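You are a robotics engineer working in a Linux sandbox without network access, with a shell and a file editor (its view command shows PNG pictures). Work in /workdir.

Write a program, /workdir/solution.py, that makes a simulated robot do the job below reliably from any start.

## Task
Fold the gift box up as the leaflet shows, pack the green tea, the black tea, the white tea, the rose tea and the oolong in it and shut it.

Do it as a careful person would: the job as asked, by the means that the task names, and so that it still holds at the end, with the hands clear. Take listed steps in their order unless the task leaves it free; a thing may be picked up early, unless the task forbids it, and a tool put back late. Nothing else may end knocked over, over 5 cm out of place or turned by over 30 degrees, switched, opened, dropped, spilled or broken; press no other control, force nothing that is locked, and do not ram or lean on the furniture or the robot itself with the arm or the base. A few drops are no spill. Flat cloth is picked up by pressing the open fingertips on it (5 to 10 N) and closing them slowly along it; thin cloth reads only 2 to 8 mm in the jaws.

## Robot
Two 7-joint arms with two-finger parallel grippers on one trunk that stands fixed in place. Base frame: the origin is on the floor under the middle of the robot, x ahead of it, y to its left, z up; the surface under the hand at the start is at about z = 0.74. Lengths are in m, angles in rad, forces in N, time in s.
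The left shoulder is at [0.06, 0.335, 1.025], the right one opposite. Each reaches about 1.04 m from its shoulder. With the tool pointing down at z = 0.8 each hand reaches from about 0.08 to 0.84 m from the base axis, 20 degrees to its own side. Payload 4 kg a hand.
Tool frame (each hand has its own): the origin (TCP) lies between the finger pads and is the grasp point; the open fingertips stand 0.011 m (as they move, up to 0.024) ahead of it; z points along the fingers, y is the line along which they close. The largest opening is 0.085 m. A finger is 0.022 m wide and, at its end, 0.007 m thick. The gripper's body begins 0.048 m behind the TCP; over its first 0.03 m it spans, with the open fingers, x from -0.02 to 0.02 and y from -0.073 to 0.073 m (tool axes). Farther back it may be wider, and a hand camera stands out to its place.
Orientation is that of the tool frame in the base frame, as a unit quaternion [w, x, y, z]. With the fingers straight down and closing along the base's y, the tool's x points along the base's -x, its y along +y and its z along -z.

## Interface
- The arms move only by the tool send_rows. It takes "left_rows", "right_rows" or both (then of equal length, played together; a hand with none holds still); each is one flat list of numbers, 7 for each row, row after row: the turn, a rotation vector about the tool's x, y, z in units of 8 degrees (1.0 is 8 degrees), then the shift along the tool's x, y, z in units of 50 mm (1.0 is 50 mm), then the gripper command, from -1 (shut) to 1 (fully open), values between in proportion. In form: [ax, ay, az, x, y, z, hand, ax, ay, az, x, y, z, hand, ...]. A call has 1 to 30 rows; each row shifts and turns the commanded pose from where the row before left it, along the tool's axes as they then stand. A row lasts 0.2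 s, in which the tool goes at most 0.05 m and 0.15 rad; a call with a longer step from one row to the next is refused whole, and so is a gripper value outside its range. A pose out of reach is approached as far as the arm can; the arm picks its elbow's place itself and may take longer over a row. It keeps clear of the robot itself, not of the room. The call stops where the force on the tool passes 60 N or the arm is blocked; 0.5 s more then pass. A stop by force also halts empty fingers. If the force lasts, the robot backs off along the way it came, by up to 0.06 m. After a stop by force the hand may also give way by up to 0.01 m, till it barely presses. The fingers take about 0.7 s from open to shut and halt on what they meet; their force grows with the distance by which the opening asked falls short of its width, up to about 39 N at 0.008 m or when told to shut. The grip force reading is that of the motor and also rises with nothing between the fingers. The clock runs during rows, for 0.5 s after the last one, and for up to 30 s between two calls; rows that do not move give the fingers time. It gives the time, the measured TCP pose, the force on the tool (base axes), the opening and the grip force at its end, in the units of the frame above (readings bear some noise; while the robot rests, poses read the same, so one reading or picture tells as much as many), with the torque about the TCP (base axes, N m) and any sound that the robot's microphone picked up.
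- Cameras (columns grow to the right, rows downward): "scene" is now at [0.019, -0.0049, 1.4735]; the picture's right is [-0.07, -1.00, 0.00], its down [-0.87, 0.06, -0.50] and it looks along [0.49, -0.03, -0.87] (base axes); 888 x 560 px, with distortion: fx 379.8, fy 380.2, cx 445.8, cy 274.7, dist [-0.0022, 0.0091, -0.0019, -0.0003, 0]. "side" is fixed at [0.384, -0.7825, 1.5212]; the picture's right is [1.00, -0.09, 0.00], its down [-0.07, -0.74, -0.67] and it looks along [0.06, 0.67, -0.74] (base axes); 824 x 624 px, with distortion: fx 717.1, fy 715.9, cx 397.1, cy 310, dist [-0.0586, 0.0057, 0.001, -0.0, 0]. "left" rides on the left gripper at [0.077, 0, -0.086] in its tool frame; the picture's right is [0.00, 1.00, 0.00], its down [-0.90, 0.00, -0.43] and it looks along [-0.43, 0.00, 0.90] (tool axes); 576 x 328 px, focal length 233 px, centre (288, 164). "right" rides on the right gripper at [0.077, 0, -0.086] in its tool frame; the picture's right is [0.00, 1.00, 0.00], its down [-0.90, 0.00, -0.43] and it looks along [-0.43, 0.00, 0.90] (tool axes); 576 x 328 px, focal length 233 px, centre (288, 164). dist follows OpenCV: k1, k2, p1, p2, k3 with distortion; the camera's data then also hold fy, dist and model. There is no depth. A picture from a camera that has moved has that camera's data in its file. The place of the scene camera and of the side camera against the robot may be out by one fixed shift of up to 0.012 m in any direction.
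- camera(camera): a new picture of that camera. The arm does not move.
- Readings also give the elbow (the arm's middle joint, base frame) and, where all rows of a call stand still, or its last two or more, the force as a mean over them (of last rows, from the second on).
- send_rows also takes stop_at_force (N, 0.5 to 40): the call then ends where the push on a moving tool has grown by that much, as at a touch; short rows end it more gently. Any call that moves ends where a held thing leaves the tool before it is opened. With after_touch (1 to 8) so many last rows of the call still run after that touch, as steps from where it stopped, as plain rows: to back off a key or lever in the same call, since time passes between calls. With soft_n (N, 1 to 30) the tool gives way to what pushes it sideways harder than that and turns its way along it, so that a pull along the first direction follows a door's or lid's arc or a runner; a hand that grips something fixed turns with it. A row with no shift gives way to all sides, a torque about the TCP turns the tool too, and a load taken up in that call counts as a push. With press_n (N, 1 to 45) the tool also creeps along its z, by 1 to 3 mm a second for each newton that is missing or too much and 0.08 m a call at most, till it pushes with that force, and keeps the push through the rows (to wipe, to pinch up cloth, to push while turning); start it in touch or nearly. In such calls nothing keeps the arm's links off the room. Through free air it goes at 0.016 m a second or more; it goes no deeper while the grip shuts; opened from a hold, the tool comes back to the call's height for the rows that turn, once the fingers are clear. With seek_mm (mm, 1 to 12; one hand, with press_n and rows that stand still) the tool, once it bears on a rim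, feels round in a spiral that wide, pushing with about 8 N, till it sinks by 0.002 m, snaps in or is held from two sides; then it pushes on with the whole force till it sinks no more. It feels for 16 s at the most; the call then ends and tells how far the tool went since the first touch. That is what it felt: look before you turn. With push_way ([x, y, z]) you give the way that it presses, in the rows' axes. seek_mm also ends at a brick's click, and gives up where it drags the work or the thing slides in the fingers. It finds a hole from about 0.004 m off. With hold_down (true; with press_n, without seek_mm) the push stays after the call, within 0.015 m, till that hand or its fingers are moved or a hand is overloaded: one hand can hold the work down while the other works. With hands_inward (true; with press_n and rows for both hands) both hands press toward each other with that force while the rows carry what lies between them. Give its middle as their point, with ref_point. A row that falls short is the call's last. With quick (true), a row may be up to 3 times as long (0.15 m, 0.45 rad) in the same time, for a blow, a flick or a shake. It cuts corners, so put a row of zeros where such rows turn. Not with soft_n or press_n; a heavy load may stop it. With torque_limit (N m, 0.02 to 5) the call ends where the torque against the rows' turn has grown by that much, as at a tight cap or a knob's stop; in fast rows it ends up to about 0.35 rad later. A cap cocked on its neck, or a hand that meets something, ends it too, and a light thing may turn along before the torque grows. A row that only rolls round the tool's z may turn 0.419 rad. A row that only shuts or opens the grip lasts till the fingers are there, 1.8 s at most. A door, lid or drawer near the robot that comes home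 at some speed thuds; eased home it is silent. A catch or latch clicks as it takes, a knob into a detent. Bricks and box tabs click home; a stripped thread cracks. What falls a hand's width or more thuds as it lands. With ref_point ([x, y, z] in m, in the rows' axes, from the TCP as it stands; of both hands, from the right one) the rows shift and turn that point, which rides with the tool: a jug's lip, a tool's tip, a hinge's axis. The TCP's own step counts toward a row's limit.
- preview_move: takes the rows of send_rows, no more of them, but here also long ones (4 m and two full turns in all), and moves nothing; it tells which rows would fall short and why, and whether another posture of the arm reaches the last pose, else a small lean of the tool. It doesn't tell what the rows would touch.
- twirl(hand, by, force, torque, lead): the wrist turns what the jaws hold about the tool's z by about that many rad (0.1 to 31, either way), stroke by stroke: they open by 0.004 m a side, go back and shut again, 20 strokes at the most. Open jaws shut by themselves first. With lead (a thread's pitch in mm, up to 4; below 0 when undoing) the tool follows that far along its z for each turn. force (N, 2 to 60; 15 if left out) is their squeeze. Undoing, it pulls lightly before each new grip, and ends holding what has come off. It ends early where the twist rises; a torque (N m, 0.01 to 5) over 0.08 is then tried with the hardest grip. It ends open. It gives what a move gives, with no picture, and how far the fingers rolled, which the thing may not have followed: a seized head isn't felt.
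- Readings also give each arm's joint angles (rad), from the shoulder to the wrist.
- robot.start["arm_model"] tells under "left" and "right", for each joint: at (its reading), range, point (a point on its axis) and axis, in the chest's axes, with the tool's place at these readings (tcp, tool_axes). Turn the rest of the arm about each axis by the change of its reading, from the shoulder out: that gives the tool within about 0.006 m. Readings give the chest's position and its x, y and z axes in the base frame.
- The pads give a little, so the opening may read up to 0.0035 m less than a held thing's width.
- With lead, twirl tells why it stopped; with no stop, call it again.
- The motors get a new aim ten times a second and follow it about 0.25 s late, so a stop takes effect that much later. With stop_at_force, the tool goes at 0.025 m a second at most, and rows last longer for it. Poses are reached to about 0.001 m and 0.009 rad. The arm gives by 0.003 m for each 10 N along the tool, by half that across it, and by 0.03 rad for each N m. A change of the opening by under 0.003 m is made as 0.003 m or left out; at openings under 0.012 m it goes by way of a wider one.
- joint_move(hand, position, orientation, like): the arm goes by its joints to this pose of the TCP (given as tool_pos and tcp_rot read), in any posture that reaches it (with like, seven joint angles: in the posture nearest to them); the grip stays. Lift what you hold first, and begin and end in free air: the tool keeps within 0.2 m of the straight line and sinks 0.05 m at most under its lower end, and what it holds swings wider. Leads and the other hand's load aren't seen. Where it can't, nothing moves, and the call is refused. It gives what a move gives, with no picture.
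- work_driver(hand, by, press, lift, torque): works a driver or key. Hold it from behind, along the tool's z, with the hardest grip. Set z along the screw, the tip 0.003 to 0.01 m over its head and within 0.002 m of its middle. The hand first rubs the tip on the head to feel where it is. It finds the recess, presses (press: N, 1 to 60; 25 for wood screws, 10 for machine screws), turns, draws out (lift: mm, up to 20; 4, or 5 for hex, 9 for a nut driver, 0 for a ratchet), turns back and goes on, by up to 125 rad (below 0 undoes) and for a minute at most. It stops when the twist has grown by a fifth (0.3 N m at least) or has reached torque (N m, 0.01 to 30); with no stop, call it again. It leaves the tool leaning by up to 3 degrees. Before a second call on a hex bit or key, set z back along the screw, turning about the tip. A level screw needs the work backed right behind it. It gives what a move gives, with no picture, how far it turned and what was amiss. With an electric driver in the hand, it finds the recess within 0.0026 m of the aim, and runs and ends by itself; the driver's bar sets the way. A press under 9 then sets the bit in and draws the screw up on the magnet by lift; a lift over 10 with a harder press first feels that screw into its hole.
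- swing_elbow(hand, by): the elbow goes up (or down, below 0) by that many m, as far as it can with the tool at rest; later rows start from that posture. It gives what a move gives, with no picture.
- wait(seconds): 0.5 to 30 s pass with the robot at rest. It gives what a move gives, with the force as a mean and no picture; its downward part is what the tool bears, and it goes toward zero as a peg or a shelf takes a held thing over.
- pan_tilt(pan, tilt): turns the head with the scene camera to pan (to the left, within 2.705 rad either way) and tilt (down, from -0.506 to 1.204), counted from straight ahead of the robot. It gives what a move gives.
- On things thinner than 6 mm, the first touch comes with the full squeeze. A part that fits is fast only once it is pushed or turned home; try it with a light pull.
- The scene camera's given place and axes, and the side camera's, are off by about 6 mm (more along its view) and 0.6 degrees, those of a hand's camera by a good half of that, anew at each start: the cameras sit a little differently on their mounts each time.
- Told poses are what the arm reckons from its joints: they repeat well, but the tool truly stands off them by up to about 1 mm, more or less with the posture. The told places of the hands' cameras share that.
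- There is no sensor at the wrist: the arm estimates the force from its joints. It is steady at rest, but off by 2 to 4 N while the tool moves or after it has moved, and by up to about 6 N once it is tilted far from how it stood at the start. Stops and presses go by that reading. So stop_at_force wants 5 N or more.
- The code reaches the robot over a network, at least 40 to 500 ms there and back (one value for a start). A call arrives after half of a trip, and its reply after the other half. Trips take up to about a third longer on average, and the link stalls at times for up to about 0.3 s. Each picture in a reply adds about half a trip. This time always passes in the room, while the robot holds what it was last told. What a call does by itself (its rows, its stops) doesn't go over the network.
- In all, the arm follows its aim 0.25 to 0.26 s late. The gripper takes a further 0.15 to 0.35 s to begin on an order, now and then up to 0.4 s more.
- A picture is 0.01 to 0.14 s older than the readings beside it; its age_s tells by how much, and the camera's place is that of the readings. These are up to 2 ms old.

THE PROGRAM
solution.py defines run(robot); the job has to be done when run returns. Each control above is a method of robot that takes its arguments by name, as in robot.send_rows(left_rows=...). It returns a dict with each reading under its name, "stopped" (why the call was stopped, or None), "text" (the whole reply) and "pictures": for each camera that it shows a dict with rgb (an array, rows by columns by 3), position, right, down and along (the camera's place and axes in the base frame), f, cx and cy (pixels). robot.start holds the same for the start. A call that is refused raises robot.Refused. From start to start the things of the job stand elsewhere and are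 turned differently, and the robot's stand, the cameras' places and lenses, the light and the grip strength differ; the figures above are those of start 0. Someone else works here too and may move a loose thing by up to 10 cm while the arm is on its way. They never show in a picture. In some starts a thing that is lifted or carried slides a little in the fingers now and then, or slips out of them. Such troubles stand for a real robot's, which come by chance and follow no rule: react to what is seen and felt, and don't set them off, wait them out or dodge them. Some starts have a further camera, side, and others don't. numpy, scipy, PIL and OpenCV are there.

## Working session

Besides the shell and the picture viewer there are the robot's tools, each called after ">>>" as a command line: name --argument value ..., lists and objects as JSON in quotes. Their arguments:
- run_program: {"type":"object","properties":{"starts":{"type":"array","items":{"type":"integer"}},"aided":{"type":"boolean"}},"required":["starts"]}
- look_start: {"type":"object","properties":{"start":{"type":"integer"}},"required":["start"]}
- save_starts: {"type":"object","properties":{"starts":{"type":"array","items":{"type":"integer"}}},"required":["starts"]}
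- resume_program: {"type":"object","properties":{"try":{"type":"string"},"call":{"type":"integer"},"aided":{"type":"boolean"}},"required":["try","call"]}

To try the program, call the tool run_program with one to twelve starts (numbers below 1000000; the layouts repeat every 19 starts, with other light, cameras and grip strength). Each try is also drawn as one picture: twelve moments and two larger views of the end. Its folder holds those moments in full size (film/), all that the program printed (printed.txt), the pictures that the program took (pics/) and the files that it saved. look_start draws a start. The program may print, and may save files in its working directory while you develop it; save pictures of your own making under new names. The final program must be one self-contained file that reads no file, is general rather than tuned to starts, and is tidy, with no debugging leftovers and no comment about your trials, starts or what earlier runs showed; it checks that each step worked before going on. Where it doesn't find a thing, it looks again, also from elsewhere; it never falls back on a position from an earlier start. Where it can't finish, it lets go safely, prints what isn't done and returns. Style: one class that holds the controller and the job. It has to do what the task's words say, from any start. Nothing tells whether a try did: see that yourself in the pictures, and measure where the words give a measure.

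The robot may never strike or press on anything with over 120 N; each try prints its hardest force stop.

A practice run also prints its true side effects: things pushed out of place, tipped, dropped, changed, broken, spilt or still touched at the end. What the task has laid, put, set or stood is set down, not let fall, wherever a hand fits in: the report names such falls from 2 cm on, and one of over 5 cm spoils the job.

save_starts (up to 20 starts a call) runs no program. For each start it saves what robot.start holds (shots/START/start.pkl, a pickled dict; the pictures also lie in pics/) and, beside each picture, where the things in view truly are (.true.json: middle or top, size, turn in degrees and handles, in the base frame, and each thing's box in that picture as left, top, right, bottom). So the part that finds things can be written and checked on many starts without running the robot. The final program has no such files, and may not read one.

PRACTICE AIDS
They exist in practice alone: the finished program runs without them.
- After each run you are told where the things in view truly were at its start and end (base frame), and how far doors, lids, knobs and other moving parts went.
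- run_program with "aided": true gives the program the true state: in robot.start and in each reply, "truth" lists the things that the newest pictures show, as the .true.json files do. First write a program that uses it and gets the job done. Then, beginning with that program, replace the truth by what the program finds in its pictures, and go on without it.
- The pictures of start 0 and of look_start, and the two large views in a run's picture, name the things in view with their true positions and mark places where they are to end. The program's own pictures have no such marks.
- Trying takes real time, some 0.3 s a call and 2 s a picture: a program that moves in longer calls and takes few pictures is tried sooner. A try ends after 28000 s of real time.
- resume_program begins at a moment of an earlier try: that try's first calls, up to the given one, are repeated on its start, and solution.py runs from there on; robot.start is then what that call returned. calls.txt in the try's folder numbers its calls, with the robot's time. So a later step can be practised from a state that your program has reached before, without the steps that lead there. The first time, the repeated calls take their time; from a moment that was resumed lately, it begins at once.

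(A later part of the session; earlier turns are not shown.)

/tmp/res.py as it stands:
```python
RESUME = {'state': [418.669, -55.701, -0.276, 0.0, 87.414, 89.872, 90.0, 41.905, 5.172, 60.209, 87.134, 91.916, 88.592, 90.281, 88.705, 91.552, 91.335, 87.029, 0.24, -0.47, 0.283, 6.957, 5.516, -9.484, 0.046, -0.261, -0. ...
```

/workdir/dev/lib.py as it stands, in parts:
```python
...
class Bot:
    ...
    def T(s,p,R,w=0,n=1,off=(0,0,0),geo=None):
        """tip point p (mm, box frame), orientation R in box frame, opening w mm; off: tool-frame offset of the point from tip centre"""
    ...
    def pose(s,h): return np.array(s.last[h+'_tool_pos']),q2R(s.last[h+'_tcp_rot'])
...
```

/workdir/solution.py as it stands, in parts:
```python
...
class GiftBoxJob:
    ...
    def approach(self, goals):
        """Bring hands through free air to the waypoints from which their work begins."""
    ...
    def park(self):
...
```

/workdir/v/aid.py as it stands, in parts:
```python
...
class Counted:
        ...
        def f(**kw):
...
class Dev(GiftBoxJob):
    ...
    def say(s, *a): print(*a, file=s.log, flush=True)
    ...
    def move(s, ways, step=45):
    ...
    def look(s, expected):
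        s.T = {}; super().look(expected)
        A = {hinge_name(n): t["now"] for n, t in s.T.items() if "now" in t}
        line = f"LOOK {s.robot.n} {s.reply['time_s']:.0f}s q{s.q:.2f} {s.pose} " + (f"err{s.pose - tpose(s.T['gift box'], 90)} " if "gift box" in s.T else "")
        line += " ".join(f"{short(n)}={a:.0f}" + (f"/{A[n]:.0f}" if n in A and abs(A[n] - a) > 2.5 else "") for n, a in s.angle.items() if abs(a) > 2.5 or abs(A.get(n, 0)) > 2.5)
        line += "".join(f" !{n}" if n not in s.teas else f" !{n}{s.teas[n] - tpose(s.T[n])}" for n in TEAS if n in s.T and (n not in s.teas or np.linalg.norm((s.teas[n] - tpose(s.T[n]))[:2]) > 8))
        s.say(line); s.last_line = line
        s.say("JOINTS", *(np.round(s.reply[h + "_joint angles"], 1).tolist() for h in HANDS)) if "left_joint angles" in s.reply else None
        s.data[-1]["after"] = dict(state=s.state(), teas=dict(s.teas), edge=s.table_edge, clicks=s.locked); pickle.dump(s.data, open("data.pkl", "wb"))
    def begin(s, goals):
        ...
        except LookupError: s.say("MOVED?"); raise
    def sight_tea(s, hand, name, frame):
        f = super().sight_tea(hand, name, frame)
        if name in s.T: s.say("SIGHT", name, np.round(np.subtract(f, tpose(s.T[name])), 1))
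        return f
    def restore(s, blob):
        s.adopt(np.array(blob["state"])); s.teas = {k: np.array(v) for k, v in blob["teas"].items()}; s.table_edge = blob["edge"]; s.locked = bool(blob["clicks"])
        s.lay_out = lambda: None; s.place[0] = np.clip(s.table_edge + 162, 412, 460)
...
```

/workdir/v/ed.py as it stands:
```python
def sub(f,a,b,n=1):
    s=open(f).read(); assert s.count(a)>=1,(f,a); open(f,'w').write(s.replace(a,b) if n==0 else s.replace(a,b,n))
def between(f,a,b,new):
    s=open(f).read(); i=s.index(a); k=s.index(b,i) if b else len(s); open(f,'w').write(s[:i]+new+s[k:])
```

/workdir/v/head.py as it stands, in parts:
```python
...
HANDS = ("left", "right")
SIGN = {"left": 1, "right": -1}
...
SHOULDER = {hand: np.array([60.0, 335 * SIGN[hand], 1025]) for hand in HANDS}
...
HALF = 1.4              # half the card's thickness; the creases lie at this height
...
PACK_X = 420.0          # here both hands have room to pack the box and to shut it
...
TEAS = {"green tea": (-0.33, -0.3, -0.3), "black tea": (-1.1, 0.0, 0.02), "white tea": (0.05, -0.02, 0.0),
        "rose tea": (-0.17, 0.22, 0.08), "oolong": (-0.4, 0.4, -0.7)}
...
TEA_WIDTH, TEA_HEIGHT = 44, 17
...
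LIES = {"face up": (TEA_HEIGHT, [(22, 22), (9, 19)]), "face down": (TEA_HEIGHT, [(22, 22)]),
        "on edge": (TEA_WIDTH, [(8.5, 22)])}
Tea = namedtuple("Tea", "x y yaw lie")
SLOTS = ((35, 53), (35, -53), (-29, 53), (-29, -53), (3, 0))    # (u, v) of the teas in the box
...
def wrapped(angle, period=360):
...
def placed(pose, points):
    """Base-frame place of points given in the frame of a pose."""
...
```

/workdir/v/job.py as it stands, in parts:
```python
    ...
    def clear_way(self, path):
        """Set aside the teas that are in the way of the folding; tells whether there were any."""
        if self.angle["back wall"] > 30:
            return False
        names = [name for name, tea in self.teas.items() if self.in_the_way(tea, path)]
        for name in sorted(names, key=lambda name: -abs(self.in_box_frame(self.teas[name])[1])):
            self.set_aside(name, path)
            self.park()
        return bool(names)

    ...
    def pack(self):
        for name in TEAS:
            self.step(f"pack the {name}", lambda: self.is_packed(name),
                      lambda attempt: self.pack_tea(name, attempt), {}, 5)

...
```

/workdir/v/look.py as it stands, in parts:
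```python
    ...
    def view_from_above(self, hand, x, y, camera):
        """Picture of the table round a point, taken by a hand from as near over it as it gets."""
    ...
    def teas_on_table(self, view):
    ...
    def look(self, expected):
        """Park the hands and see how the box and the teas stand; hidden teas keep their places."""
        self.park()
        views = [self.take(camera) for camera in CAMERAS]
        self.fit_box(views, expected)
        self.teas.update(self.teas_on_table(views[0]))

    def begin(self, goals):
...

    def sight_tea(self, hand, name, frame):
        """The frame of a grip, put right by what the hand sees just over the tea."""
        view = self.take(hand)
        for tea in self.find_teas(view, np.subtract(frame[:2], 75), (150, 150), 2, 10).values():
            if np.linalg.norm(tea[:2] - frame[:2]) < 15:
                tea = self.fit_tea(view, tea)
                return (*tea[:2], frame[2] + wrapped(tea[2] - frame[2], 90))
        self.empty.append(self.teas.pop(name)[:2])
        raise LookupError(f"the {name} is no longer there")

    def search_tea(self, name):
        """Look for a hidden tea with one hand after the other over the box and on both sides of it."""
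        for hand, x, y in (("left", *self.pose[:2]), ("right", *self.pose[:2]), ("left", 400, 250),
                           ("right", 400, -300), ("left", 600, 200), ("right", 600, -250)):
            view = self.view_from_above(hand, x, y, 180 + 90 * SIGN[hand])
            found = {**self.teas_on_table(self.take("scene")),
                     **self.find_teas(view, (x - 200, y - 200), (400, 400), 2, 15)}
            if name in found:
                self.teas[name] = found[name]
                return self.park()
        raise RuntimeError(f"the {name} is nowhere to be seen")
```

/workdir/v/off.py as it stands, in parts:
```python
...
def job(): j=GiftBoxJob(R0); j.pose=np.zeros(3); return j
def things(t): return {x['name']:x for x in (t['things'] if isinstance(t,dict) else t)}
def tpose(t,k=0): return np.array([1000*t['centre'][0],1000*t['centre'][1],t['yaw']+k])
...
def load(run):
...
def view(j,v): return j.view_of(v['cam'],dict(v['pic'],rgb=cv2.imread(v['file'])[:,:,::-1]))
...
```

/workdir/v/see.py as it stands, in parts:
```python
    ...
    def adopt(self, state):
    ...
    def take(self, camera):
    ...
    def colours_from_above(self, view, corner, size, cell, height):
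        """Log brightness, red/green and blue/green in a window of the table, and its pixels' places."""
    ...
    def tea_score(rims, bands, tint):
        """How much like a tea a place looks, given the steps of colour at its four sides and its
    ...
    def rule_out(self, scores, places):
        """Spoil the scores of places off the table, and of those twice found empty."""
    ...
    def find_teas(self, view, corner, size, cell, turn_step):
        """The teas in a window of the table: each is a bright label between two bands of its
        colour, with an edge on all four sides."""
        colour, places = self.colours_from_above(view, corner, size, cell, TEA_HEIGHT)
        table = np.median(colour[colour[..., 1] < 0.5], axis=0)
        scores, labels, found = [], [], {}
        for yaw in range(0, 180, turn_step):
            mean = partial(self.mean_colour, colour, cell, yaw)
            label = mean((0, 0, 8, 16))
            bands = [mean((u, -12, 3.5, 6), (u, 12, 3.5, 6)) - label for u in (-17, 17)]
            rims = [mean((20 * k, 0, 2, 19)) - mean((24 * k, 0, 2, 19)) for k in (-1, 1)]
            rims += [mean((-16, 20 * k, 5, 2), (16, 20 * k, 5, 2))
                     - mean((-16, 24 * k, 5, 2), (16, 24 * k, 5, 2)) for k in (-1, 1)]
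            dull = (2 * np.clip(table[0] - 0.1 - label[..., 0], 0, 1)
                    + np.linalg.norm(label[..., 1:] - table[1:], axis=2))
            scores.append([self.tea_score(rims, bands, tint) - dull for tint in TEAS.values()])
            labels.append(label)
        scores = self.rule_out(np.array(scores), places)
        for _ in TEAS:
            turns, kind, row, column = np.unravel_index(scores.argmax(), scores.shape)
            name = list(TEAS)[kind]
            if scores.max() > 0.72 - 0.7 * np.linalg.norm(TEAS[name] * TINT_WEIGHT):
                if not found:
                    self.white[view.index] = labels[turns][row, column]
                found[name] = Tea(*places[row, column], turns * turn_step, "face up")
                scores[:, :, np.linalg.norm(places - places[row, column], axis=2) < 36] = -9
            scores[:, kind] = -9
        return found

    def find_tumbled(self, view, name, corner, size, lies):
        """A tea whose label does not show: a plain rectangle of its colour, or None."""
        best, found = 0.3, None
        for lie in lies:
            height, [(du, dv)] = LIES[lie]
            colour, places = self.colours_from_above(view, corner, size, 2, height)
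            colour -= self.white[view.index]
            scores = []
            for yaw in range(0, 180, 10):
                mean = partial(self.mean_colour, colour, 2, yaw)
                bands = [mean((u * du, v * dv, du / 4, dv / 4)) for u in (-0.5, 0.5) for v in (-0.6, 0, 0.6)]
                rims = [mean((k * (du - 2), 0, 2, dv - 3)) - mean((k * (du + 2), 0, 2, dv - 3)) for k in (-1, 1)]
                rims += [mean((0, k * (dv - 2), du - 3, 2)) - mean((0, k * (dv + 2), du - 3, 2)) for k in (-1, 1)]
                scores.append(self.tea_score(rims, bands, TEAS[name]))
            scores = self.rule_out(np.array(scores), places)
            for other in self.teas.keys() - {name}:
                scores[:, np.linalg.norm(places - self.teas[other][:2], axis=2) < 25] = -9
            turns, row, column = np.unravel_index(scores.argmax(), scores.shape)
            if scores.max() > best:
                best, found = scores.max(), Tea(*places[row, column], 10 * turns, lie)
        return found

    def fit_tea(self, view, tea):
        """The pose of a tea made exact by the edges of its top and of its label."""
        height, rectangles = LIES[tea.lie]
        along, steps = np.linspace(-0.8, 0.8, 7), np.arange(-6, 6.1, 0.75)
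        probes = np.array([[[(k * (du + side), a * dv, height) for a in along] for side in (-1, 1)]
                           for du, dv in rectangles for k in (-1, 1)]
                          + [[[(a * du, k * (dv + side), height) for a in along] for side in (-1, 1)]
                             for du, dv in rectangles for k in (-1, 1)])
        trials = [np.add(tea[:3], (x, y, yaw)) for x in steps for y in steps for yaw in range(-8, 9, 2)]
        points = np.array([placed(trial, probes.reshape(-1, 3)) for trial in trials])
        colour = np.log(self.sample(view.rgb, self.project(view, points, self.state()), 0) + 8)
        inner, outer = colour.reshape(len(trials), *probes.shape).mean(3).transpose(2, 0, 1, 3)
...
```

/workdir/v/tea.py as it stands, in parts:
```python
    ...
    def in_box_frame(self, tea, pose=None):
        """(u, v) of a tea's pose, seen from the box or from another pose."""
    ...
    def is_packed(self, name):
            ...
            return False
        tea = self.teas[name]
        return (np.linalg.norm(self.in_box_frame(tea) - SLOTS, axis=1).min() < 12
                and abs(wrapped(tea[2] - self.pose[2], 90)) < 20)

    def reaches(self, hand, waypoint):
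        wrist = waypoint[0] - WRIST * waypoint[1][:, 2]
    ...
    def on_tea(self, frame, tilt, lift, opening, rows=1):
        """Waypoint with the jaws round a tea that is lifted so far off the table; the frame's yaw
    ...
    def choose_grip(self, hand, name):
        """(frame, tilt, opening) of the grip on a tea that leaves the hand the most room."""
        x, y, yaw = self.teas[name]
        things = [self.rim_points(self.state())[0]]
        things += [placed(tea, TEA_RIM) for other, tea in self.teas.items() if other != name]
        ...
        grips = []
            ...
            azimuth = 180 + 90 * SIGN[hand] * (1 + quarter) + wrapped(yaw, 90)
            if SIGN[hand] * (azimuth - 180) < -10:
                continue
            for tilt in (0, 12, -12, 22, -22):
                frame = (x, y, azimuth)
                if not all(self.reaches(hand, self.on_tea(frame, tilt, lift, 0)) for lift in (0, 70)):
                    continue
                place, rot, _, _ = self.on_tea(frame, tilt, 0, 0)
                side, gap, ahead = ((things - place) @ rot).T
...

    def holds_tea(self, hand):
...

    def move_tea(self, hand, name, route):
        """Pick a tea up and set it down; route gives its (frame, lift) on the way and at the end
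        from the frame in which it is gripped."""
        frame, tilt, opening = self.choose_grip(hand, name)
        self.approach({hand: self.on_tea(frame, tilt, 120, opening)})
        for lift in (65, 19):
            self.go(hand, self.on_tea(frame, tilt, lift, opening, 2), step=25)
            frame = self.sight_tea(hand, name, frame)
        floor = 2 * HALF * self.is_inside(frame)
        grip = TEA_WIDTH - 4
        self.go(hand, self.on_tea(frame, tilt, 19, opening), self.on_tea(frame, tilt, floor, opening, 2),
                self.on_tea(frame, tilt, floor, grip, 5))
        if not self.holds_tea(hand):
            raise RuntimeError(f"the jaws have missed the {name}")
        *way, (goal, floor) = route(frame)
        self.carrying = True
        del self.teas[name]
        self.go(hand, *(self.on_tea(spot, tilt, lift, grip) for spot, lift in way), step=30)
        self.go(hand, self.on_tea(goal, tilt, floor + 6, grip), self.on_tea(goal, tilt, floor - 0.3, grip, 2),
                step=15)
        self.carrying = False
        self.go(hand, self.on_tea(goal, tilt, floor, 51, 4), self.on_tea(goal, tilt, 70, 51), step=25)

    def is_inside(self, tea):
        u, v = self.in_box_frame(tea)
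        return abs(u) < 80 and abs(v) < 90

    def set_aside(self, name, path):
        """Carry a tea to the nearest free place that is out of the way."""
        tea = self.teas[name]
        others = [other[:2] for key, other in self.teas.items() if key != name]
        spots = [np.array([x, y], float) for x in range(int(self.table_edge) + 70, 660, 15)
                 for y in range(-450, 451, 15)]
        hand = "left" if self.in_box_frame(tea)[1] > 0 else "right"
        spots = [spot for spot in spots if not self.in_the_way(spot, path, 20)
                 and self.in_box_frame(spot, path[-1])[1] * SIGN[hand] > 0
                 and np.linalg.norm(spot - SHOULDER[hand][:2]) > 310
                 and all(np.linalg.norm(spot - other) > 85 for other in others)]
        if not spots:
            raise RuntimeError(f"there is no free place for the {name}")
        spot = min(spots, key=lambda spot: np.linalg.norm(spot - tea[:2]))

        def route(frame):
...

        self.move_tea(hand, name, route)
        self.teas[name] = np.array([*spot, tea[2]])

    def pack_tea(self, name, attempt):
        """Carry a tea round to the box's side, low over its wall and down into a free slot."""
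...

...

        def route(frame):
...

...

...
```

```bash
cd /workdir/v && python3 - <<'E'
from ed import *
sub('head.py','"x y yaw lie")','"x y yaw lie score")')
sub('see.py','turns * turn_step, "face up")','turns * turn_step, "face up", scores.max())')
between('see.py','    def find_tumbled(','    def fit_tea(','''    def find_tumbled(self, view, name, corner, size, lie):
        """The best match for a tea whose label does not show: a plain rectangle of its colour."""
        height, [(du, dv)] = LIES[lie]
        colour, places = self.colours_from_above(view, corner, size, 2, height)
        colour -= self.white[view.index]
        scores = []
        for yaw in range(0, 180, 10):
            mean = partial(self.mean_colour, colour, 2, yaw)
            bands = [mean((u * du, v * dv, du / 4, dv / 4)) for u in (-0.6, 0, 0.6) for v in (-0.6, 0, 0.6)]
            rims = [mean((k * (du - 2), 0, 2, dv - 3)) - mean((k * (du + 2), 0, 2, dv - 3)) for k in (-1, 1)]
            rims += [mean((0, k * (dv - 2), du - 3, 2)) - mean((0, k * (dv + 2), du - 3, 2)) for k in (-1, 1)]
            scores.append(self.tea_score(rims, bands, TEAS[name]))
        scores = self.rule_out(np.array(scores), places)
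        for other in self.teas.keys() - {name}:
            scores[:, np.linalg.norm(places - self.teas[other][:2], axis=2) < 25] = -9
        turns, row, column = np.unravel_index(scores.argmax(), scores.shape)
        return Tea(*places[row, column], 10 * turns, lie, scores.max())

''')
E
cat > t16.py <<'E'
from off import *
import sys
def run(name):
    d=load(name); j=job(); j.table_edge=int(sys.argv[2])
    for v in d:
        j.adopt(v['state']); vw=view(j,v)
        if v['tag']=='sight_tea':
            p=1000*np.array(v['read'][v['cam']+'_tool_pos']); f=j.find_teas(vw,p[:2]-75,(150,150),2,10)
        elif v['cam']=='scene': j.teas=j.teas_on_table(vw); print({n:round(float(t.score),2) for n,t in j.teas.items()})
        elif v['tag']=='view_from_above':
            c=j.pose[:2]-200; print(v['cam'],{n:(j.in_box_frame(t).round().tolist(),round(float(t.score),2)) for n,t in j.find_teas(vw,c,(400,400),2,15).items()})
            for n in TEAS:
              print('  ',n,*[(r.lie,j.in_box_frame(r).round().tolist(),int(r.yaw),round(float(r.score),2)) for r in (j.find_tumbled(vw,n,c,(400,400),lie) for lie in ('face down','on edge'))])
run(sys.argv[1])
E
python3 t16.py 080_start33 295
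cat > t17.py <<'E'
from off import *
import sys
for name in sys.argv[1:]:
    d=load(name); j=job(); j.table_edge=[v['after']['edge'] for v in d if 'after' in v][0]; S={n:[] for n in TEAS}; Fa=[]; H=[]
    looks=[v for v in d if v['cam']=='scene' and v['tag']=='look']
    for v in looks[-9:-1:2]:
        j.adopt(v['state']); T=things(v['truth'])
        for n,t in j.teas_on_table(view(j,v)).items():
            if n in T and dist(t[:2],tpose(T[n])[:2])<12: S[n].append(round(float(t.score),1))
            else: Fa.append((n[:5],n in T,round(float(t.score),2)))
    print(name,list(S.values()),'false',Fa)
    for v in [v for v in d if v['tag']=='sight_tea'][::2][:6]:
        j.adopt(v['state']); vw=view(j,v); p=1000*np.array(v['read'][v['cam']+'_tool_pos']); f=j.find_teas(vw,p[:2]-75,(150,150),2,10)
        for n,t in f.items():
            if dist(t[:2],p[:2])<30: H.append((n[:2],*[round(float(x.score),2) for x in (t,*(j.find_tumbled(vw,n,p[:2]-75,(150,150),l) for l in ('face down','on edge')))]))
    print('   hand',H)
E
python3 t17.py 074_start12 074_start13 074_start17 074_start3 074_start5 074_start7 073_start1 073_start9 072_start6 079_start30 079_start33
```

```text
{'white tea': 1.24}
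left {'white tea': ([-10.0, 48.0], 1.4), 'rose tea': ([-30.0, 86.0], 0.84)}
   green tea ('face down', [181.0, 161.0], 50, -0.1) ('on edge', [39.0, 110.0], 80, 1.08)
   black tea ('face down', [-30.0, 88.0], 20, 0.88) ('on edge', [-30.0, 80.0], 100, 1.05)
   white tea ('face down', [-10.0, 48.0], 10, 1.53) ('on edge', [-10.0, 50.0], 100, 1.1)
   rose tea ('face down', [181.0, 161.0], 50, 0.12) ('on edge', [92.0, 86.0], 100, 0.19)
   oolong ('face down', [-32.0, -38.0], 0, 1.47) ('on edge', [-30.0, -34.0], 60, 0.93)
right {'white tea': ([-10.0, 50.0], 1.42), 'black tea': ([-116.0, 75.0], 0.3)}
   green tea ('face down', [167.0, -159.0], 110, -0.23) ('on edge', [-104.0, 71.0], 70, -0.21)
   black tea ('face down', [137.0, -187.0], 40, 0.49) ('on edge', [-106.0, 71.0], 70, 0.88)
   white tea ('face down', [-10.0, 48.0], 10, 1.53) ('on edge', [-8.0, 40.0], 100, 1.07)
   rose tea ('face down', [31.0, -150.0], 0, 1.06) ('on edge', [33.0, -132.0], 140, 0.54)
   oolong ('face down', [-32.0, -36.0], 0, 1.43) ('on edge', [-30.0, -36.0], 120, 0.94)
074_start12 [[0.9, 0.9, 1.1, 1.2], [1.1, 1.1, 1.1, 1.1], [1.3], [0.8, 0.8, 0.8, 1.2], [0.8, 0.8, 0.8, 0.8]] false []
   hand [('ro', 0.89, 0.66, 0.53), ('gr', 1.09, 0.32, 0.44), ('wh', 1.1, 1.24, 0.66), ('oo', 1.19, -0.36, 0.5)]
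074_start13 [[0.8, 0.8, 1.2, 1.2], [1.0, 1.0, 1.1, 1.1], [1.3], [0.8, 0.8, 0.8, 1.2], [0.8, 0.8, 0.8, 0.8]] false []
   hand [('ro', 0.91, 0.6, 0.46), ('gr', 1.06, 0.14, 0.25), ('wh', 1.11, 1.24, 0.68), ('oo', 1.21, -0.37, 0.29)]
074_start17 [[0.9, 1.0, 1.1, 1.1], [0.8, 0.8, 0.6, 0.7], [0.8, 0.9, 0.9, 1.3], [0.6, 0.6, 0.6, 1.2], [1.0, 1.0, 1.0, 1.0]] false []
   hand [('oo', 1.2, -0.38, 0.39), ('wh', 1.17, 1.21, 0.69), ('gr', 1.15, 0.25, 0.45), ('wh', 1.16, 1.25, 0.72), ('ro', 1.04, 0.54, 0.45)]
074_start3 [[0.9, 0.9, 1.3, 1.3], [1.0, 1.0, 1.1, 1.1], [1.2, 1.2, 1.2, 1.4], [0.8, 0.8, 0.8, 1.2], [1.1, 1.1, 1.1, 1.1]] false []
   hand [('wh', 1.25, 1.29, 0.71), ('bl', 1.23, 0.08, 1.03), ('bl', 1.15, -0.2, 1.15), ('ro', 0.93, 0.58, 0.61)]
074_start5 [[0.9, 0.9, 1.2, 1.2], [0.9, 1.0, 0.9, 0.9], [1.1, 1.1, 1.1, 1.3], [0.9, 0.9, 0.9, 1.1], [1.0, 1.0, 1.0, 1.0]] false []
   hand [('wh', 1.2, 1.24, 0.71), ('gr', 1.06, 0.26, 0.37), ('bl', 1.1, 0.26, 0.79), ('ro', 0.78, 0.6, 0.49)]
074_start7 [[], [1.0, 1.0, 1.0, 1.0], [1.0, 0.9, 1.0, 0.9], [0.8, 0.8, 0.8, 0.8], [0.5, 0.5, 0.5, 0.5]] false []
   hand [('wh', 1.23, 1.3, 0.81)]
073_start1 [[0.8, 0.8, 1.1, 1.1], [1.1, 1.0, 0.7, 0.7], [1.1, 1.1, 1.1, 1.3], [0.8, 0.8, 0.8, 1.1], [1.0, 1.0, 1.0, 1.0]] false []
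   hand [('ro', 0.88, 0.62, 0.76), ('bl', 1.17, 0.12, 0.78), ('ro', 0.92, 0.65, 0.52)]
073_start9 [[0.9, 0.9, 1.3, 1.3], [1.1, 1.1, 1.1, 1.2], [1.1, 1.1, 1.1, 1.3], [0.7, 0.7, 0.7, 1.2], [1.0, 1.0, 1.0, 1.0]] false []
   hand [('bl', 1.04, 0.08, 0.93), ('bl', 1.14, 0.07, 0.89), ('ro', 0.87, 0.55, 0.47)]
072_start6 [[1.1, 1.0, 1.3, 1.3], [0.8, 0.8, 1.1, 1.1], [1.1, 1.1, 1.1, 1.3], [0.9, 0.9, 0.9, 1.2], [1.1, 1.1, 1.1, 1.1]] false []
   hand [('ro', 0.95, 0.57, 0.48), ('gr', 1.06, -0.01, 0.35), ('wh', 1.13, 1.28, 0.72), ('oo', 1.23, -0.47, 0.33)]
079_start30 [[0.9, 1.1, 1.2, 1.1], [1.0, 1.0, 0.9, 1.0], [0.9, 0.9, 1.1, 1.3], [0.9, 0.9, 0.9, 1.1], [0.7, 0.7, 0.7, 0.6]] false []
   hand [('ro', 0.98, 0.69, 0.49), ('gr', 1.07, 0.21, 0.38), ('gr', 1.08, 0.27, 0.53), ('bl', 1.16, 0.27, 0.97), ('wh', 1.16, 1.23, 0.75), ('wh', 1.17, 1.24, 0.71)]
079_start33 [[0.8, 0.8, 1.3, 1.2], [0.7, 0.8, 1.1, 1.1], [1.1, 1.1, 1.1, 1.3], [0.9, 0.9, 0.9, 1.2], [0.8, 0.8, 0.8, 0.8]] false []
   hand [('gr', 1.09, 0.26, 0.33), ('gr', 1.09, 0.26, 0.28), ('bl', 1.08, 0.11, 0.99), ('wh', 1.18, 1.26, 0.77), ('ro', 0.88, 0.63, 0.9), ('oo', 1.19, -0.41, 0.18)]
```

```bash
cd /workdir/v && python3 - <<'E'
from ed import *
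sub('head.py','''SLOTS = ''','''FAINT, SURE = 0.25, 0.75    # scores of a tea's match: the least that counts, and one that ends a search
SLOTS = ''')
between('see.py','    def find_tumbled(','    def fit_tea(','''    def find_tumbled(self, view, name, lie, centre, radius):
        """The best match near a point for a tea whose label does not show: a plain rectangle of
        its colour.  It scores a little less than a tea with a label."""
        height, [(du, dv)] = LIES[lie]
        colour, places = self.colours_from_above(
            view, np.subtract(centre, radius + 32), (2 * radius + 64,) * 2, 2, height)
        colour -= self.white[view.index]
        scores = []
        for yaw in range(0, 180, 10):
            mean = partial(self.mean_colour, colour, 2, yaw)
            bands = [mean((u * du, v * dv, du / 4, dv / 4)) for u in (-0.6, 0, 0.6) for v in (-0.6, 0, 0.6)]
            rims = [mean((k * (du - 2), 0, 2, dv - 3)) - mean((k * (du + 2), 0, 2, dv - 3)) for k in (-1, 1)]
            rims += [mean((0, k * (dv - 2), du - 3, 2)) - mean((0, k * (dv + 2), du - 3, 2)) for k in (-1, 1)]
            scores.append(self.tea_score(rims, bands, TEAS[name]) - 0.2)
        scores = self.rule_out(np.array(scores), places)
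        scores[:, np.linalg.norm(places - centre, axis=2) > radius] = -9
        for other in self.teas.keys() - {name}:
            scores[:, np.linalg.norm(places - self.teas[other][:2], axis=2) < 25] = -9
        turns, row, column = np.unravel_index(scores.argmax(), scores.shape)
        return Tea(*places[row, column], 10 * turns, lie, scores.max())

''')
sub('look.py','''        self.teas.update(self.teas_on_table(views[0]))
''','''        self.teas.update({name: tea for name, tea in self.teas_on_table(views[0]).items()
                          if name not in self.dropped or tea.score > SURE})
''')
between('look.py','    def sight_tea(',None,'''    def sight_tea(self, hand, name, frame):
        """The frame of a grip, put right by what the hand sees just over the tea."""
        view, lie = self.take(hand), self.teas[name].lie
        if lie == "face up":
            teas = self.find_teas(view, np.subtract(frame[:2], 75), (150, 150), 2, 10).values()
        else:
            teas = [self.find_tumbled(view, name, lie, frame[:2], 14)]
        for tea in teas:
            if dist(tea[:2], frame[:2]) < 15 and tea.score > FAINT:
                x, y, yaw = self.fit_tea(view, tea)
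                return x, y, frame[2] + wrapped(yaw - frame[2], 90)
        self.empty.append(self.teas.pop(name)[:2])
        raise LookupError(f"the {name} is no longer there")

    def search_tea(self, name):
        """Look for a hidden or dropped tea with both hands in turn: over the box, then beside it."""
        found = []
        for spots in ((self.pose[:2],) * 2, ((400, 250), (400, -300)), ((600, 200), (600, -250))):
            for hand, (x, y) in zip(HANDS, spots):
                view = self.view_from_above(hand, x, y, 180 + 90 * SIGN[hand])
                found += [self.teas_on_table(self.take("scene")).get(name),
                          self.find_teas(view, (x - 200, y - 200), (400, 400), 2, 15).get(name)]
                if name in self.dropped:
                    found += [self.find_tumbled(view, name, lie, (x, y), 180) for lie in ("face down", "on edge")]
            found = [tea for tea in found if tea and tea.score > FAINT]
            if any(tea.score > SURE for tea in found):
                break
        if not found:
            raise RuntimeError(f"the {name} is nowhere to be seen")
        self.teas[name] = max(found, key=lambda tea: tea.score)
        self.park()

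''')
# handling
sub('tea.py','''        return (np.linalg.norm(self.in_box_frame(tea) - SLOTS, axis=1).min() < 12
                and abs(wrapped(tea[2] - self.pose[2], 90)) < 20)''','''        return (np.linalg.norm(self.in_box_frame(tea) - SLOTS, axis=1).min() < 12
                and abs(wrapped(tea.yaw - self.pose[2], 90)) < 20 and tea.lie != "on edge")''')
sub('tea.py','''        x, y, yaw = self.teas[name]
''','''        x, y, yaw, lie, _ = self.teas[name]
        high = LIES[lie][0] - TEA_HEIGHT
''')
sub('tea.py','''            if SIGN[hand] * (azimuth - 180) < -10:
''','''            if SIGN[hand] * (azimuth - 180) < -10 or (lie == "on edge" and abs(wrapped(azimuth - yaw, 180)) > 45):
''')
sub('tea.py','self.on_tea(frame, tilt, lift, 0)) for lift in (0, 70))','self.on_tea(frame, tilt, high + lift, 0)) for lift in (0, 70))')
sub('tea.py','place, rot, _, _ = self.on_tea(frame, tilt, 0, 0)','place, rot, _, _ = self.on_tea(frame, tilt, high, 0)')
between('tea.py','    def move_tea(','    def is_inside(','''    def move_tea(self, hand, name, route):
        """Pick a tea up and set it down flat; route gives its (frame, lift) on the way and at the
        end from the frame in which it is gripped."""
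        frame, tilt, opening = self.choose_grip(hand, name)
        lie, grip, tip = self.teas[name].lie, TEA_WIDTH - 4, 0

        def jaws(frame, lift, opening, rows=1, tip=0):
            return self.on_tea(frame, tilt + tip, LIES[lie][0] - TEA_HEIGHT + lift, opening, rows)

        self.approach({hand: jaws(frame, 120, opening)})
        for lift in (65, 19):
            self.go(hand, jaws(frame, lift, opening, 2), step=25)
            frame = self.sight_tea(hand, name, frame)
        if lie == "on edge":    # grip it clear of the side that it has tumbled over, and tip it at the end
            u, v = self.in_box_frame(frame)
            frame = (*placed(self.pose, (u, v + 5 * np.sign(v * (abs(v) - 91.5)), 0))[:2], frame[2])
            tip = 35 if tilt < 0 else -35
        floor = 2 * HALF * self.is_inside(frame)
        self.go(hand, jaws(frame, 19, opening), jaws(frame, floor, opening, 2), jaws(frame, floor, grip, 5))
        if not self.holds_tea(hand):
            self.empty.append(self.teas.pop(name)[:2])
            raise RuntimeError(f"the jaws have missed the {name}")
        *way, (goal, floor) = route(frame)
        self.carrying = True
        self.dropped.add(name)
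        del self.teas[name]
        self.go(hand, *(jaws(spot, lift, grip) for spot, lift in way), step=30)
        self.go(hand, jaws(goal, floor + 6, grip, 1, tip), jaws(goal, floor - 0.3, grip, 2, tip), step=15)
        self.carrying = False
        self.go(hand, jaws(goal, floor, 51, 4, tip), jaws(goal, 70, 51, 1, tip), step=25)
        if lie == "face up":
            self.dropped.remove(name)

''')
sub('tea.py','np.linalg.norm(spot - SHOULDER[hand][:2]) > 310\n                 and all(np.linalg.norm(spot - other) > 85 for other in others)]','dist(spot, SHOULDER[hand][:2]) > 310 and all(dist(spot, other) > 85 for other in others)]')
sub('tea.py','np.linalg.norm(spot - tea[:2]))','dist(spot, tea[:2]))')
sub('tea.py','''        self.teas[name] = np.array([*spot, tea[2]])
''','''        if tea.lie != "on edge":
            self.teas[name] = tea._replace(x=spot[0], y=spot[1])
''')
sub('tea.py','''        tea = self.teas[name]
        v = self.in_box_frame(tea)[1]
''','''        tea = self.teas[name]
        if tea.lie == "on edge":
            return self.set_aside(name, [self.pose])
        v = self.in_box_frame(tea)[1]
''')
sub('job.py','''        names = [name for name, tea in self.teas.items() if self.in_the_way''','''        for name in self.dropped - self.teas.keys():
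            self.search_tea(name)
        names = [name for name, tea in self.teas.items() if self.in_the_way''')
sub('job.py','self.pack_tea(name, attempt), {}, 5)','self.pack_tea(name), {}, 8)')
sub('tea.py','def pack_tea(self, name, attempt):','def pack_tea(self, name):')
# dev side
sub('aid.py','{s.teas[n] - tpose(s.T[n])}','{s.teas[n][:3] - tpose(s.T[n])}')
sub('aid.py','np.linalg.norm((s.teas[n] - tpose(s.T[n]))[:2]) > 8','dist(s.teas[n][:2], tpose(s.T[n])[:2]) > 8')
sub('aid.py','teas=dict(s.teas)','teas={k: np.array(t[:3], float) for k, t in s.teas.items()}')
sub('aid.py','{k: np.array(v) for k, v in blob["teas"].items()}','{k: Tea(*v, "face up", 1) for k, v in blob["teas"].items()}')
sub('aid.py','    def restore(s, blob):','''    def search_tea(s, name):
        super().search_tea(name); t = s.teas[name]; s.say("SEARCH", name, s.in_box_frame(t), t.yaw, t.lie, round(float(t.score), 2))
    def restore(s, blob):''')
E
cat > drop.py <<'E'

DROP = {"green tea": 100, "black tea": 85, "white tea": 45, "rose tea": -104, "oolong": -80}
class Drop(Dev):
    def go(s, hand, *way, step=45):
        f = sys._getframe(1)
        if f.f_code.co_name == "move_tea" and s.carrying and step == 30 and f.f_locals["name"] in DROP and f.f_back.f_code.co_name == "pack_tea":
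            L = f.f_locals; v = DROP.pop(L["name"]); u = s.in_box_frame(L["goal"])[0]
            spot = (*placed(s.pose, (u, v, 0))[:2], L["goal"][2])
            s.move({hand: [*way[:-1], L["jaws"](spot, 51, 40)]}, 30)
            s.carrying = False
            s.move({hand: [L["jaws"](spot, 51, 50, 5)]})
            raise RuntimeError("DROPPED at %d" % v)
        s.move({hand: way}, step)
def run(robot):
    j = Drop(robot); j.restore(RESUME); j.fold_tray = j.fold_lid = lambda: None; j.place[0] = PACK_X
    j.run(); print(j.last_line)
E
cd ..; python3 v/res.py 079_start33 278; v/mk.sh aid.py /tmp/res.py drop.py; awk 'length>118' solution.py | head -5 | cut -c1-140
```

```text
                if abs(d[:2]).max() > 2.5 or abs(a) > 1.5 or d[2] > 2.5: o.append(f"box({d[0]:.0f},{d[1]:.0f},{d[2]:.0f},{a:.0f})")
                    o.append(f"{t['name'][:5]}{np.round(seen_from(s.pose, p)).astype(int).tolist()}y{t['yaw']:.0f}".replace(" ", "")); s.pre
                    o += f" |{h[0]} {np.round(tip).astype(int).tolist()} F{np.round(s.force(h)).astype(int).tolist()} w{s.opening(h):.0f} g{
            s.say(s.robot.n, f"{s.reply['time_s']:.0f}s {f.f_code.co_name}{o}", s.changes(s.reply.get("truth")), s.reply.get("heard") or "",
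        s.data.append(dict(n=s.robot.n, tag=f.f_code.co_name, cam=cam, pic={k: v for k, v in r["pictures"][cam].items() if k != "rgb"}, trut
```

>>> resume_program --try "079_start33" --call 278 --aided true

```text
start 33: the program ran to its end; ended at 1310 s after 380 calls; force stops 0; side effects: black tea was let fall 3 cm into its place; picture: runs/081_start33/film.png
truly, at the start (base frame, m): gift box middle [0.509, -0.078, 0.741], turned -70.0 degrees; green tea middle [0.388, 0.137, 0.748], turned -101.0 degrees; gift box inside top [0.511, -0.078, 0.743], turned -70.0 degrees; black tea middle [0.615, 0.236, 0.748], turned 62.0 degrees; white tea middle [0.449, 0.278, 0.748], turned -16.0 degrees; rose tea middle [0.41, -0.363, 0.748], turned 94.0 degrees; oolong middle [0.49, -0.346, 0.748], turned 177.0 degrees; gift box left back ear middle [0.567, 0.063, 0.741], turned to 0.0 degrees (shut 90.0, open 0.0); gift box right side middle [0.547, -0.185, 0.741], turned to 0.0 degrees (shut 90.0, open 0.0); gift box right front ear middle [0.448, -0.221, 0.741], turned to -0.0 degrees (shut 90.0, open 0.0); gift box left side middle [0.471, 0.028, 0.741], turned to 0.0 degrees (shut 90.0, open 0.0); gift box left lid wing middle [0.666, 0.088, 0.741], turned to 0.0 degrees (shut 90.0, open 0.0); gift box front wall middle [0.412, -0.114, 0.741], turned to -0.0 degrees (shut 90.0, open 0.0); gift box wall top middle [0.388, -0.122, 0.741], turned to -0.0 degrees (shut 90.0, open 0.0); gift box right back ear middle [0.644, -0.15, 0.741], turned to 0.0 degrees (shut 90.0, open 0.0); gift box inner wall middle [0.365, -0.13, 0.741], turned to 0.0 degrees (shut 90.0, open 0.0)
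truly, at the end (base frame, m): gift box middle [0.42, -0.056, 0.741], turned -90.0 degrees; green tea middle [0.455, -0.003, 0.751], turned 90.0 degrees; gift box inside top [0.422, -0.056, 0.743], turned -90.0 degrees; black tea middle [0.393, 0.018, 0.765], turned 14.0 degrees; white tea middle [0.449, 0.278, 0.748], turned -16.0 degrees; rose tea middle [0.41, -0.363, 0.748], turned 94.0 degrees; oolong middle [0.49, -0.346, 0.748], turned 177.0 degrees; gift box right lid wing middle [0.58, -0.143, 0.837], turned to 87.8 degrees (shut 90.0, open 0.0); gift box left lid wing middle [0.58, 0.031, 0.837], turned to 90.7 degrees (shut 90.0, open 0.0); gift box right side middle [0.42, -0.148, 0.763], turned to 89.1 degrees (shut 90.0, open 0.0); gift box left side middle [0.42, 0.036, 0.763], turned to 89.1 degrees (shut 90.0, open 0.0); gift box right back ear middle [0.498, -0.123, 0.763], turned to 92.0 degrees (shut 90.0, open 0.0); gift box left back ear middle [0.498, 0.012, 0.763], turned to 90.5 degrees (shut 90.0, open 0.0); gift box lid flap middle [0.639, -0.056, 0.893], turned to 59.7 degrees (shut 90.0, open 0.0); gift box lid middle [0.589, -0.056, 0.823], turned to 5.3 degrees (shut 90.0, open 0.0); gift box wall top middle [0.342, -0.056, 0.785], turned to 86.3 degrees (shut 90.0, open 0.0)
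truly, parts that move: gift box left back ear turns from 90 (shut) to 0 (open) degrees: 0 at the start, 0 to 90.6 on the way, 90.5 at the end; gift box right side turns from 90 (shut) to 0 (open) degrees: 0 at the start, 0 to 89.1 on the way, 89.1 at the end; gift box right front ear turns from 90 (shut) to 0 (open) degrees: -0 at the start, -0 to 89.5 on the way, 89.5 at the end; gift box left side turns from 90 (shut) to 0 (open) degrees: 0 at the start, 0 to 89.1 on the way, 89.1 at the end; gift box left lid wing turns from 90 (shut) to 0 (open) degrees: 0 at the start, 0 to 90.8 on the way, 90.7 at the end; gift box front wall turns from 90 (shut) to 0 (open) degrees: -0 at the start, -0 to 89.4 on the way, 89.3 at the end; gift box wall top turns from 90 (shut) to 0 (open) degrees: -0 at the start, -0 to 89.4 on the way, 86.3 at the end; gift box right back ear turns from 90 (shut) to 0 (open) degrees: 0 at the start, 0 to 92.3 on the way, 92 at the end
pack the green tea: DROPPED at 100
pack the black tea: DROPPED at 85
pack the black tea: the black tea is no longer there
pack the black tea: the black tea is no longer there
pack the black tea: the black tea is no longer there
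pack the black tea: the black tea is no longer there
pack the black tea: the box seems to have moved
pack the black tea: the black tea is no longer there
pack the black tea: the black tea is no longer there
pack the black tea: the black tea is no longer there
pack the black tea: the black tea is no longer there
pack the black tea: the black tea is no longer there
pack the black tea: the black tea is no longer there
Stopped: could not pack the black tea. Not done: packing the teas, shutting the box.
LOOK 378 1304s q0.82 [421.2 -55.7  -0.2] err[ 1.2  0.3 -0.2] A=87 B=90/86 C=90 D=40 E=5 F=60 ls=87 lfe=92 lbe=89 lw=91 rs=89 rfe=92 rbe=92 rw=87 !black tea
```

```bash
cd /workdir; grep -v "JOINTS\|park\|view_from_above\|back_off" runs/081_start33/log.txt | sed 's/ j\[[^]]*\]//' | cut -c1-150 | head -90
```

```text
1 477s move_tea |l [65,212,131] F[1,0,0] w64 g0 lw=91 ls=89 lbe=91 E=6 D=42 rw=88 F=60 rs=89 B=89  
2 479s move_tea |l [64,212,76] F[0,0,0] w64 g0 C=90  
SIGHT green tea [ -0.2  -1.2 359. ]
4 480s move_tea |l [66,211,29] F[0,1,-1] w64 g0 A=89  
SIGHT green tea [ -0.5  -1.5 359. ]
6 484s move_tea |l [65,211,7] F[0,1,0] w44 g21   
7 486s move_tea |l [34,100,59] F[0,1,-1] w44 g21 green[35,102,60]y-90 rbe=92  
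8 488s move_tea |l [34,100,60] F[0,0,-1] w50 g0   
LOOK 14 494s q0.85 [418.6 -55.8  -0.2] A=88 B=90 C=90 D=42 E=5 F=60 ls=87 lfe=92 lbe=89 lw=91 rs=89 rfe=92 rbe=91 rw=87
SEARCH green tea [ 37.4 142.2] 0 face down 0.78
22 518s move_tea |l [37,142,132] F[0,0,0] w64 g0   
23 520s move_tea |l [38,142,78] F[-1,1,-1] w64 g0   
25 522s move_tea |l [36,144,30] F[-1,0,0] w64 g0   
27 525s move_tea |l [36,144,8] F[0,-1,0] w44 g21 green[36,146,9]y86 lfe=90  
28 528s move_tea |l [35,53,59] F[-1,1,-2] w44 g21 green[34,54,59]y90  
29 530s move_tea |l [34,52,11] F[0,-1,1] w44 g21 green[34,54,12]y90  
30 532s move_tea |l [34,53,79] F[0,0,-1] w51 g0   
LOOK 35 536s q0.83 [418.6 -55.6  -0.2] err[ 0.6  0.4 -0.2] A=87 B=90 C=90 D=42 E=5 F=60 ls=87 lfe=92 lbe=89 lw=91 rs=89 rfe=92 rbe=92 rw=87 !green tea
SEARCH green tea [33.8 54.1] 0 face down 0.37
LOOK 58 590s q0.84 [418.7 -55.7  -0.3] err[ 0.7  0.3 -0.3] A=87 B=90 C=90 D=42 E=5 F=60 ls=87 lfe=92 lbe=89 lw=91 rs=89 rfe=92 rbe=92 rw=87
59 594s move_tea |l [191,291,132] F[0,0,-1] w64 g0   
60 595s move_tea |l [190,291,76] F[0,0,-1] w64 g0   
SIGHT black tea [ -1.   0. 180.]
62 597s move_tea |l [193,293,30] F[-1,-1,0] w64 g0   
SIGHT black tea [  0.   -0.5 180. ]
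64 600s move_tea |l [194,292,7] F[1,0,-1] w44 g21   
65 604s move_tea |l [-29,85,59] F[-1,0,-1] w44 g21 black[-29,86,60]y90  
66 606s move_tea |l [-29,84,60] F[-1,0,-1] w50 g0 black[-29,76,25]y15  
LOOK 72 613s q0.81 [418.7 -55.8  -0.2] err[ 0.7  0.2 -0.2] A=87 B=90 C=90 D=42 E=5 F=60 ls=87 lfe=92 lbe=89 lw=91 rs=89 rfe=92 rbe=92 rw=87 !black tea
SEARCH black tea [-100.3  -98.6] 30 face up 0.51
92 667s move_tea |r [-101,-98,131] F[-1,0,0] w64 g0   
93 668s move_tea |r [-101,-98,75] F[0,-1,0] w64 g0   
LOOK 99 672s q0.83 [418.8 -55.6  -0.3] err[ 0.8  0.4 -0.3] A=87 B=90 C=90 D=42 E=5 F=60 ls=87 lfe=92 lbe=89 lw=91 rs=89 rfe=92 rbe=92 rw=87 !black tea
SEARCH black tea [-100.3 -102.9] 30 face up 0.59
119 725s move_tea |r [-100,-102,130] F[0,-1,0] w64 g0   
120 726s move_tea |r [-100,-102,76] F[-1,-1,-1] w64 g0   
LOOK 126 731s q0.80 [418.7 -55.6  -0.2] err[ 0.7  0.4 -0.2] A=87 B=90 C=90 D=42 E=5 F=60 ls=87 lfe=92 lbe=89 lw=91 rs=89 rfe=92 rbe=92 rw=87 !black te
SEARCH black tea [279.5 -61.4] 160 on edge 0.37
146 788s move_tea |r [279,-60,158] F[0,-2,-1] w64 g0   
147 789s move_tea |r [280,-61,104] F[0,-1,0] w64 g0   
LOOK 153 794s q0.85 [374.9 -71.2 -27.5] err[ 0.9 -0.2 -0.5] A=87 B=90 C=90 D=42 E=5 F=60 ls=87/89 lfe=92 lbe=89 lw=90 rs=89 rfe=92 rbe=92 rw=87 !green
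154 800s drag_tray |r [-78,2,71] F[0,-2,0] w41 g0   
156 803s drag_tray |r [-79,2,25] F[0,-1,-1] w10 g27 C=91  
157 804s drag_tray |r [-77,2,25] F[0,0,-2] w10 g28 green[36,54,12]y90 black[-26,75,26]y12  
158 807s drag_tray |r [-78,2,81] F[-1,0,-1] w40 g0   
LOOK 163 810s q0.82 [422.1 -55.1  -0.2] err[ 1.1 -0.1 -0.2] A=87 B=90 C=90 D=41 E=5 F=60 ls=86/89 lfe=92 lbe=89 lw=90 rs=89 rfe=92 rbe=92 rw=87 !black
SEARCH black tea [276.2 -59.8] 0 face down 0.45
183 866s move_tea |r [276,-60,133] F[-1,-1,0] w64 g0 box(27,-5,1,12) green[49,55,11]y102 black[-16,62,25]y31 F=52 E=3 D=29  
184 867s move_tea |r [276,-59,77] F[0,-1,1] w64 g0 box(27,-5,1,12) D=22  
LOOK 190 873s q0.46 [450.8 -59.1  12. ] err[ 0.8  1.9 -0. ] A=87/89 B=90 C=90 D=40 E=5 F=59 ls=87 lfe=92 lbe=89 lw=90 rs=88 rfe=92 rbe=92 rw=87 !green
191 879s drag_tray |r [-78,1,71] F[1,0,-1] w40 g0   
MOVED?
LOOK 197 882s q0.49 [450.7 -59.4  12. ] err[ 0.7  1.6 -0. ] A=87 B=90 C=90 D=39 E=5 F=59 ls=88 lfe=92 lbe=90 lw=90 rs=88 rfe=92 rbe=92 rw=87 !green te
198 887s drag_tray |r [-77,1,70] F[0,0,0] w40 g0   
199 890s drag_tray |r [-77,1,25] F[-1,-1,-1] w10 g26 box(1,-1,3,0) green[35,53,12]y102 black[-27,74,26]y21  
200 892s drag_tray |r [-78,1,26] F[0,-1,-2] w10 g26 box(0,0,3,0) green[34,55,13]y90 black[-28,75,27]y8  
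201 894s drag_tray |r [-77,1,81] F[0,-1,0] w40 g0 B=87 D=30  
LOOK 206 898s q0.80 [421.4 -55.7  -0.2] err[ 1.4  0.3 -0.2] A=87 B=90/87 C=90 D=30 E=4 F=57 ls=87 lfe=92 lbe=90 lw=91 rs=89 rfe=92 rbe=92 rw=87 !black
SEARCH black tea [298.9 -61.2] 170 on edge 0.52
226 957s move_tea |r [299,-60,159] F[-1,-1,-1] w64 g0   
227 958s move_tea |r [299,-61,104] F[-1,-1,0] w64 g0   
LOOK 233 964s q0.67 [378.8 -63.  -24.3] err[-1.2  1.  -0.3] A=89 B=90 C=90 D=39 E=5 F=59 ls=87 lfe=92 lbe=90 lw=89 rs=89 rfe=92 rbe=92 rw=87 !green te
234 970s drag_tray |r [-78,2,70] F[1,-1,-1] w40 g0   
236 974s drag_tray |r [-78,2,26] F[0,-1,0] w10 g28 box(0,0,3,0) C=94  
237 975s drag_tray |r [-78,1,26] F[0,-1,-2] w10 g28 box(0,0,3,0) green[36,52,13]y90 black[-26,73,27]y-10  
238 977s drag_tray |r [-78,0,82] F[0,0,0] w40 g0   
LOOK 243 982s q0.84 [421.  -55.7  -0.1] err[ 1.   0.3 -0.1] A=88 B=90/86 C=90 D=40 E=5 F=60 ls=87 lfe=92 lbe=89 lw=90 rs=89 rfe=92 rbe=92 rw=87 !black
SEARCH black tea [ 109.8 -334. ] 60 on edge 0.38
263 1038s move_tea |r [109,-334,158] F[0,-2,1] w64 g0   
264 1039s move_tea |r [109,-333,103] F[1,-1,-1] w64 g0   
LOOK 270 1044s q0.83 [421.2 -55.9  -0.2] err[ 1.2  0.1 -0.2] A=87 B=90/86 C=90 D=40 E=5 F=60 ls=87/89 lfe=92 lbe=89 lw=90 rs=89 rfe=92 rbe=92 rw=87 !b
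SEARCH black tea [-97.8 167.6] 165 face up 0.39
290 1104s move_tea |l [-97,169,132] F[1,0,0] w64 g0   
291 1106s move_tea |l [-98,168,78] F[1,0,-1] w64 g0   
LOOK 297 1110s q0.81 [421.2 -55.7  -0.1] err[ 1.2  0.3 -0.1] A=87 B=90/86 C=90 D=40 E=5 F=60 ls=87 lfe=92 lbe=90 lw=91 rs=89 rfe=92 rbe=92 rw=87 !blac
SEARCH black tea [-30.2  79.9] 0 face up 0.41
317 1166s move_tea |l [-30,81,131] F[0,0,0] w54 g0   
318 1167s move_tea |l [-30,80,76] F[1,0,1] w54 g0   
LOOK 324 1171s q0.84 [421.2 -55.9  -0.2] err[ 1.2  0.1 -0.2] A=87 B=90/86 C=90 D=40 E=5 F=61 ls=87 lfe=92 lbe=89 lw=91 rs=89 rfe=92 rbe=92 rw=87 !blac
SEARCH black tea [ 307.6 -283.2] 60 on edge 0.39
344 1231s move_tea |r [308,-283,159] F[0,-1,-1] w64 g0   
345 1233s move_tea |r [308,-283,104] F[0,-2,0] w64 g0   
LOOK 351 1237s q0.83 [421.3 -55.7  -0.2] err[ 1.3  0.3 -0.2] A=87 B=90/86 C=90 D=40 E=5 F=60 ls=87 lfe=92 lbe=89 lw=91 rs=89 rfe=92 rbe=92 rw=87 !blac
SEARCH black tea [ 309.7 -285.3] 60 on edge 0.38
371 1299s move_tea |r [310,-284,158] F[0,-1,0] w64 g0   
372 1300s move_tea |r [310,-284,103] F[0,0,-1] w64 g0   
LOOK 378 1304s q0.82 [421.2 -55.7  -0.2] err[ 1.2  0.3 -0.2] A=87 B=90/86 C=90 D=40 E=5 F=60 ls=87 lfe=92 lbe=89 lw=91 rs=89 rfe=92 rbe=92 rw=87 !blac
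```

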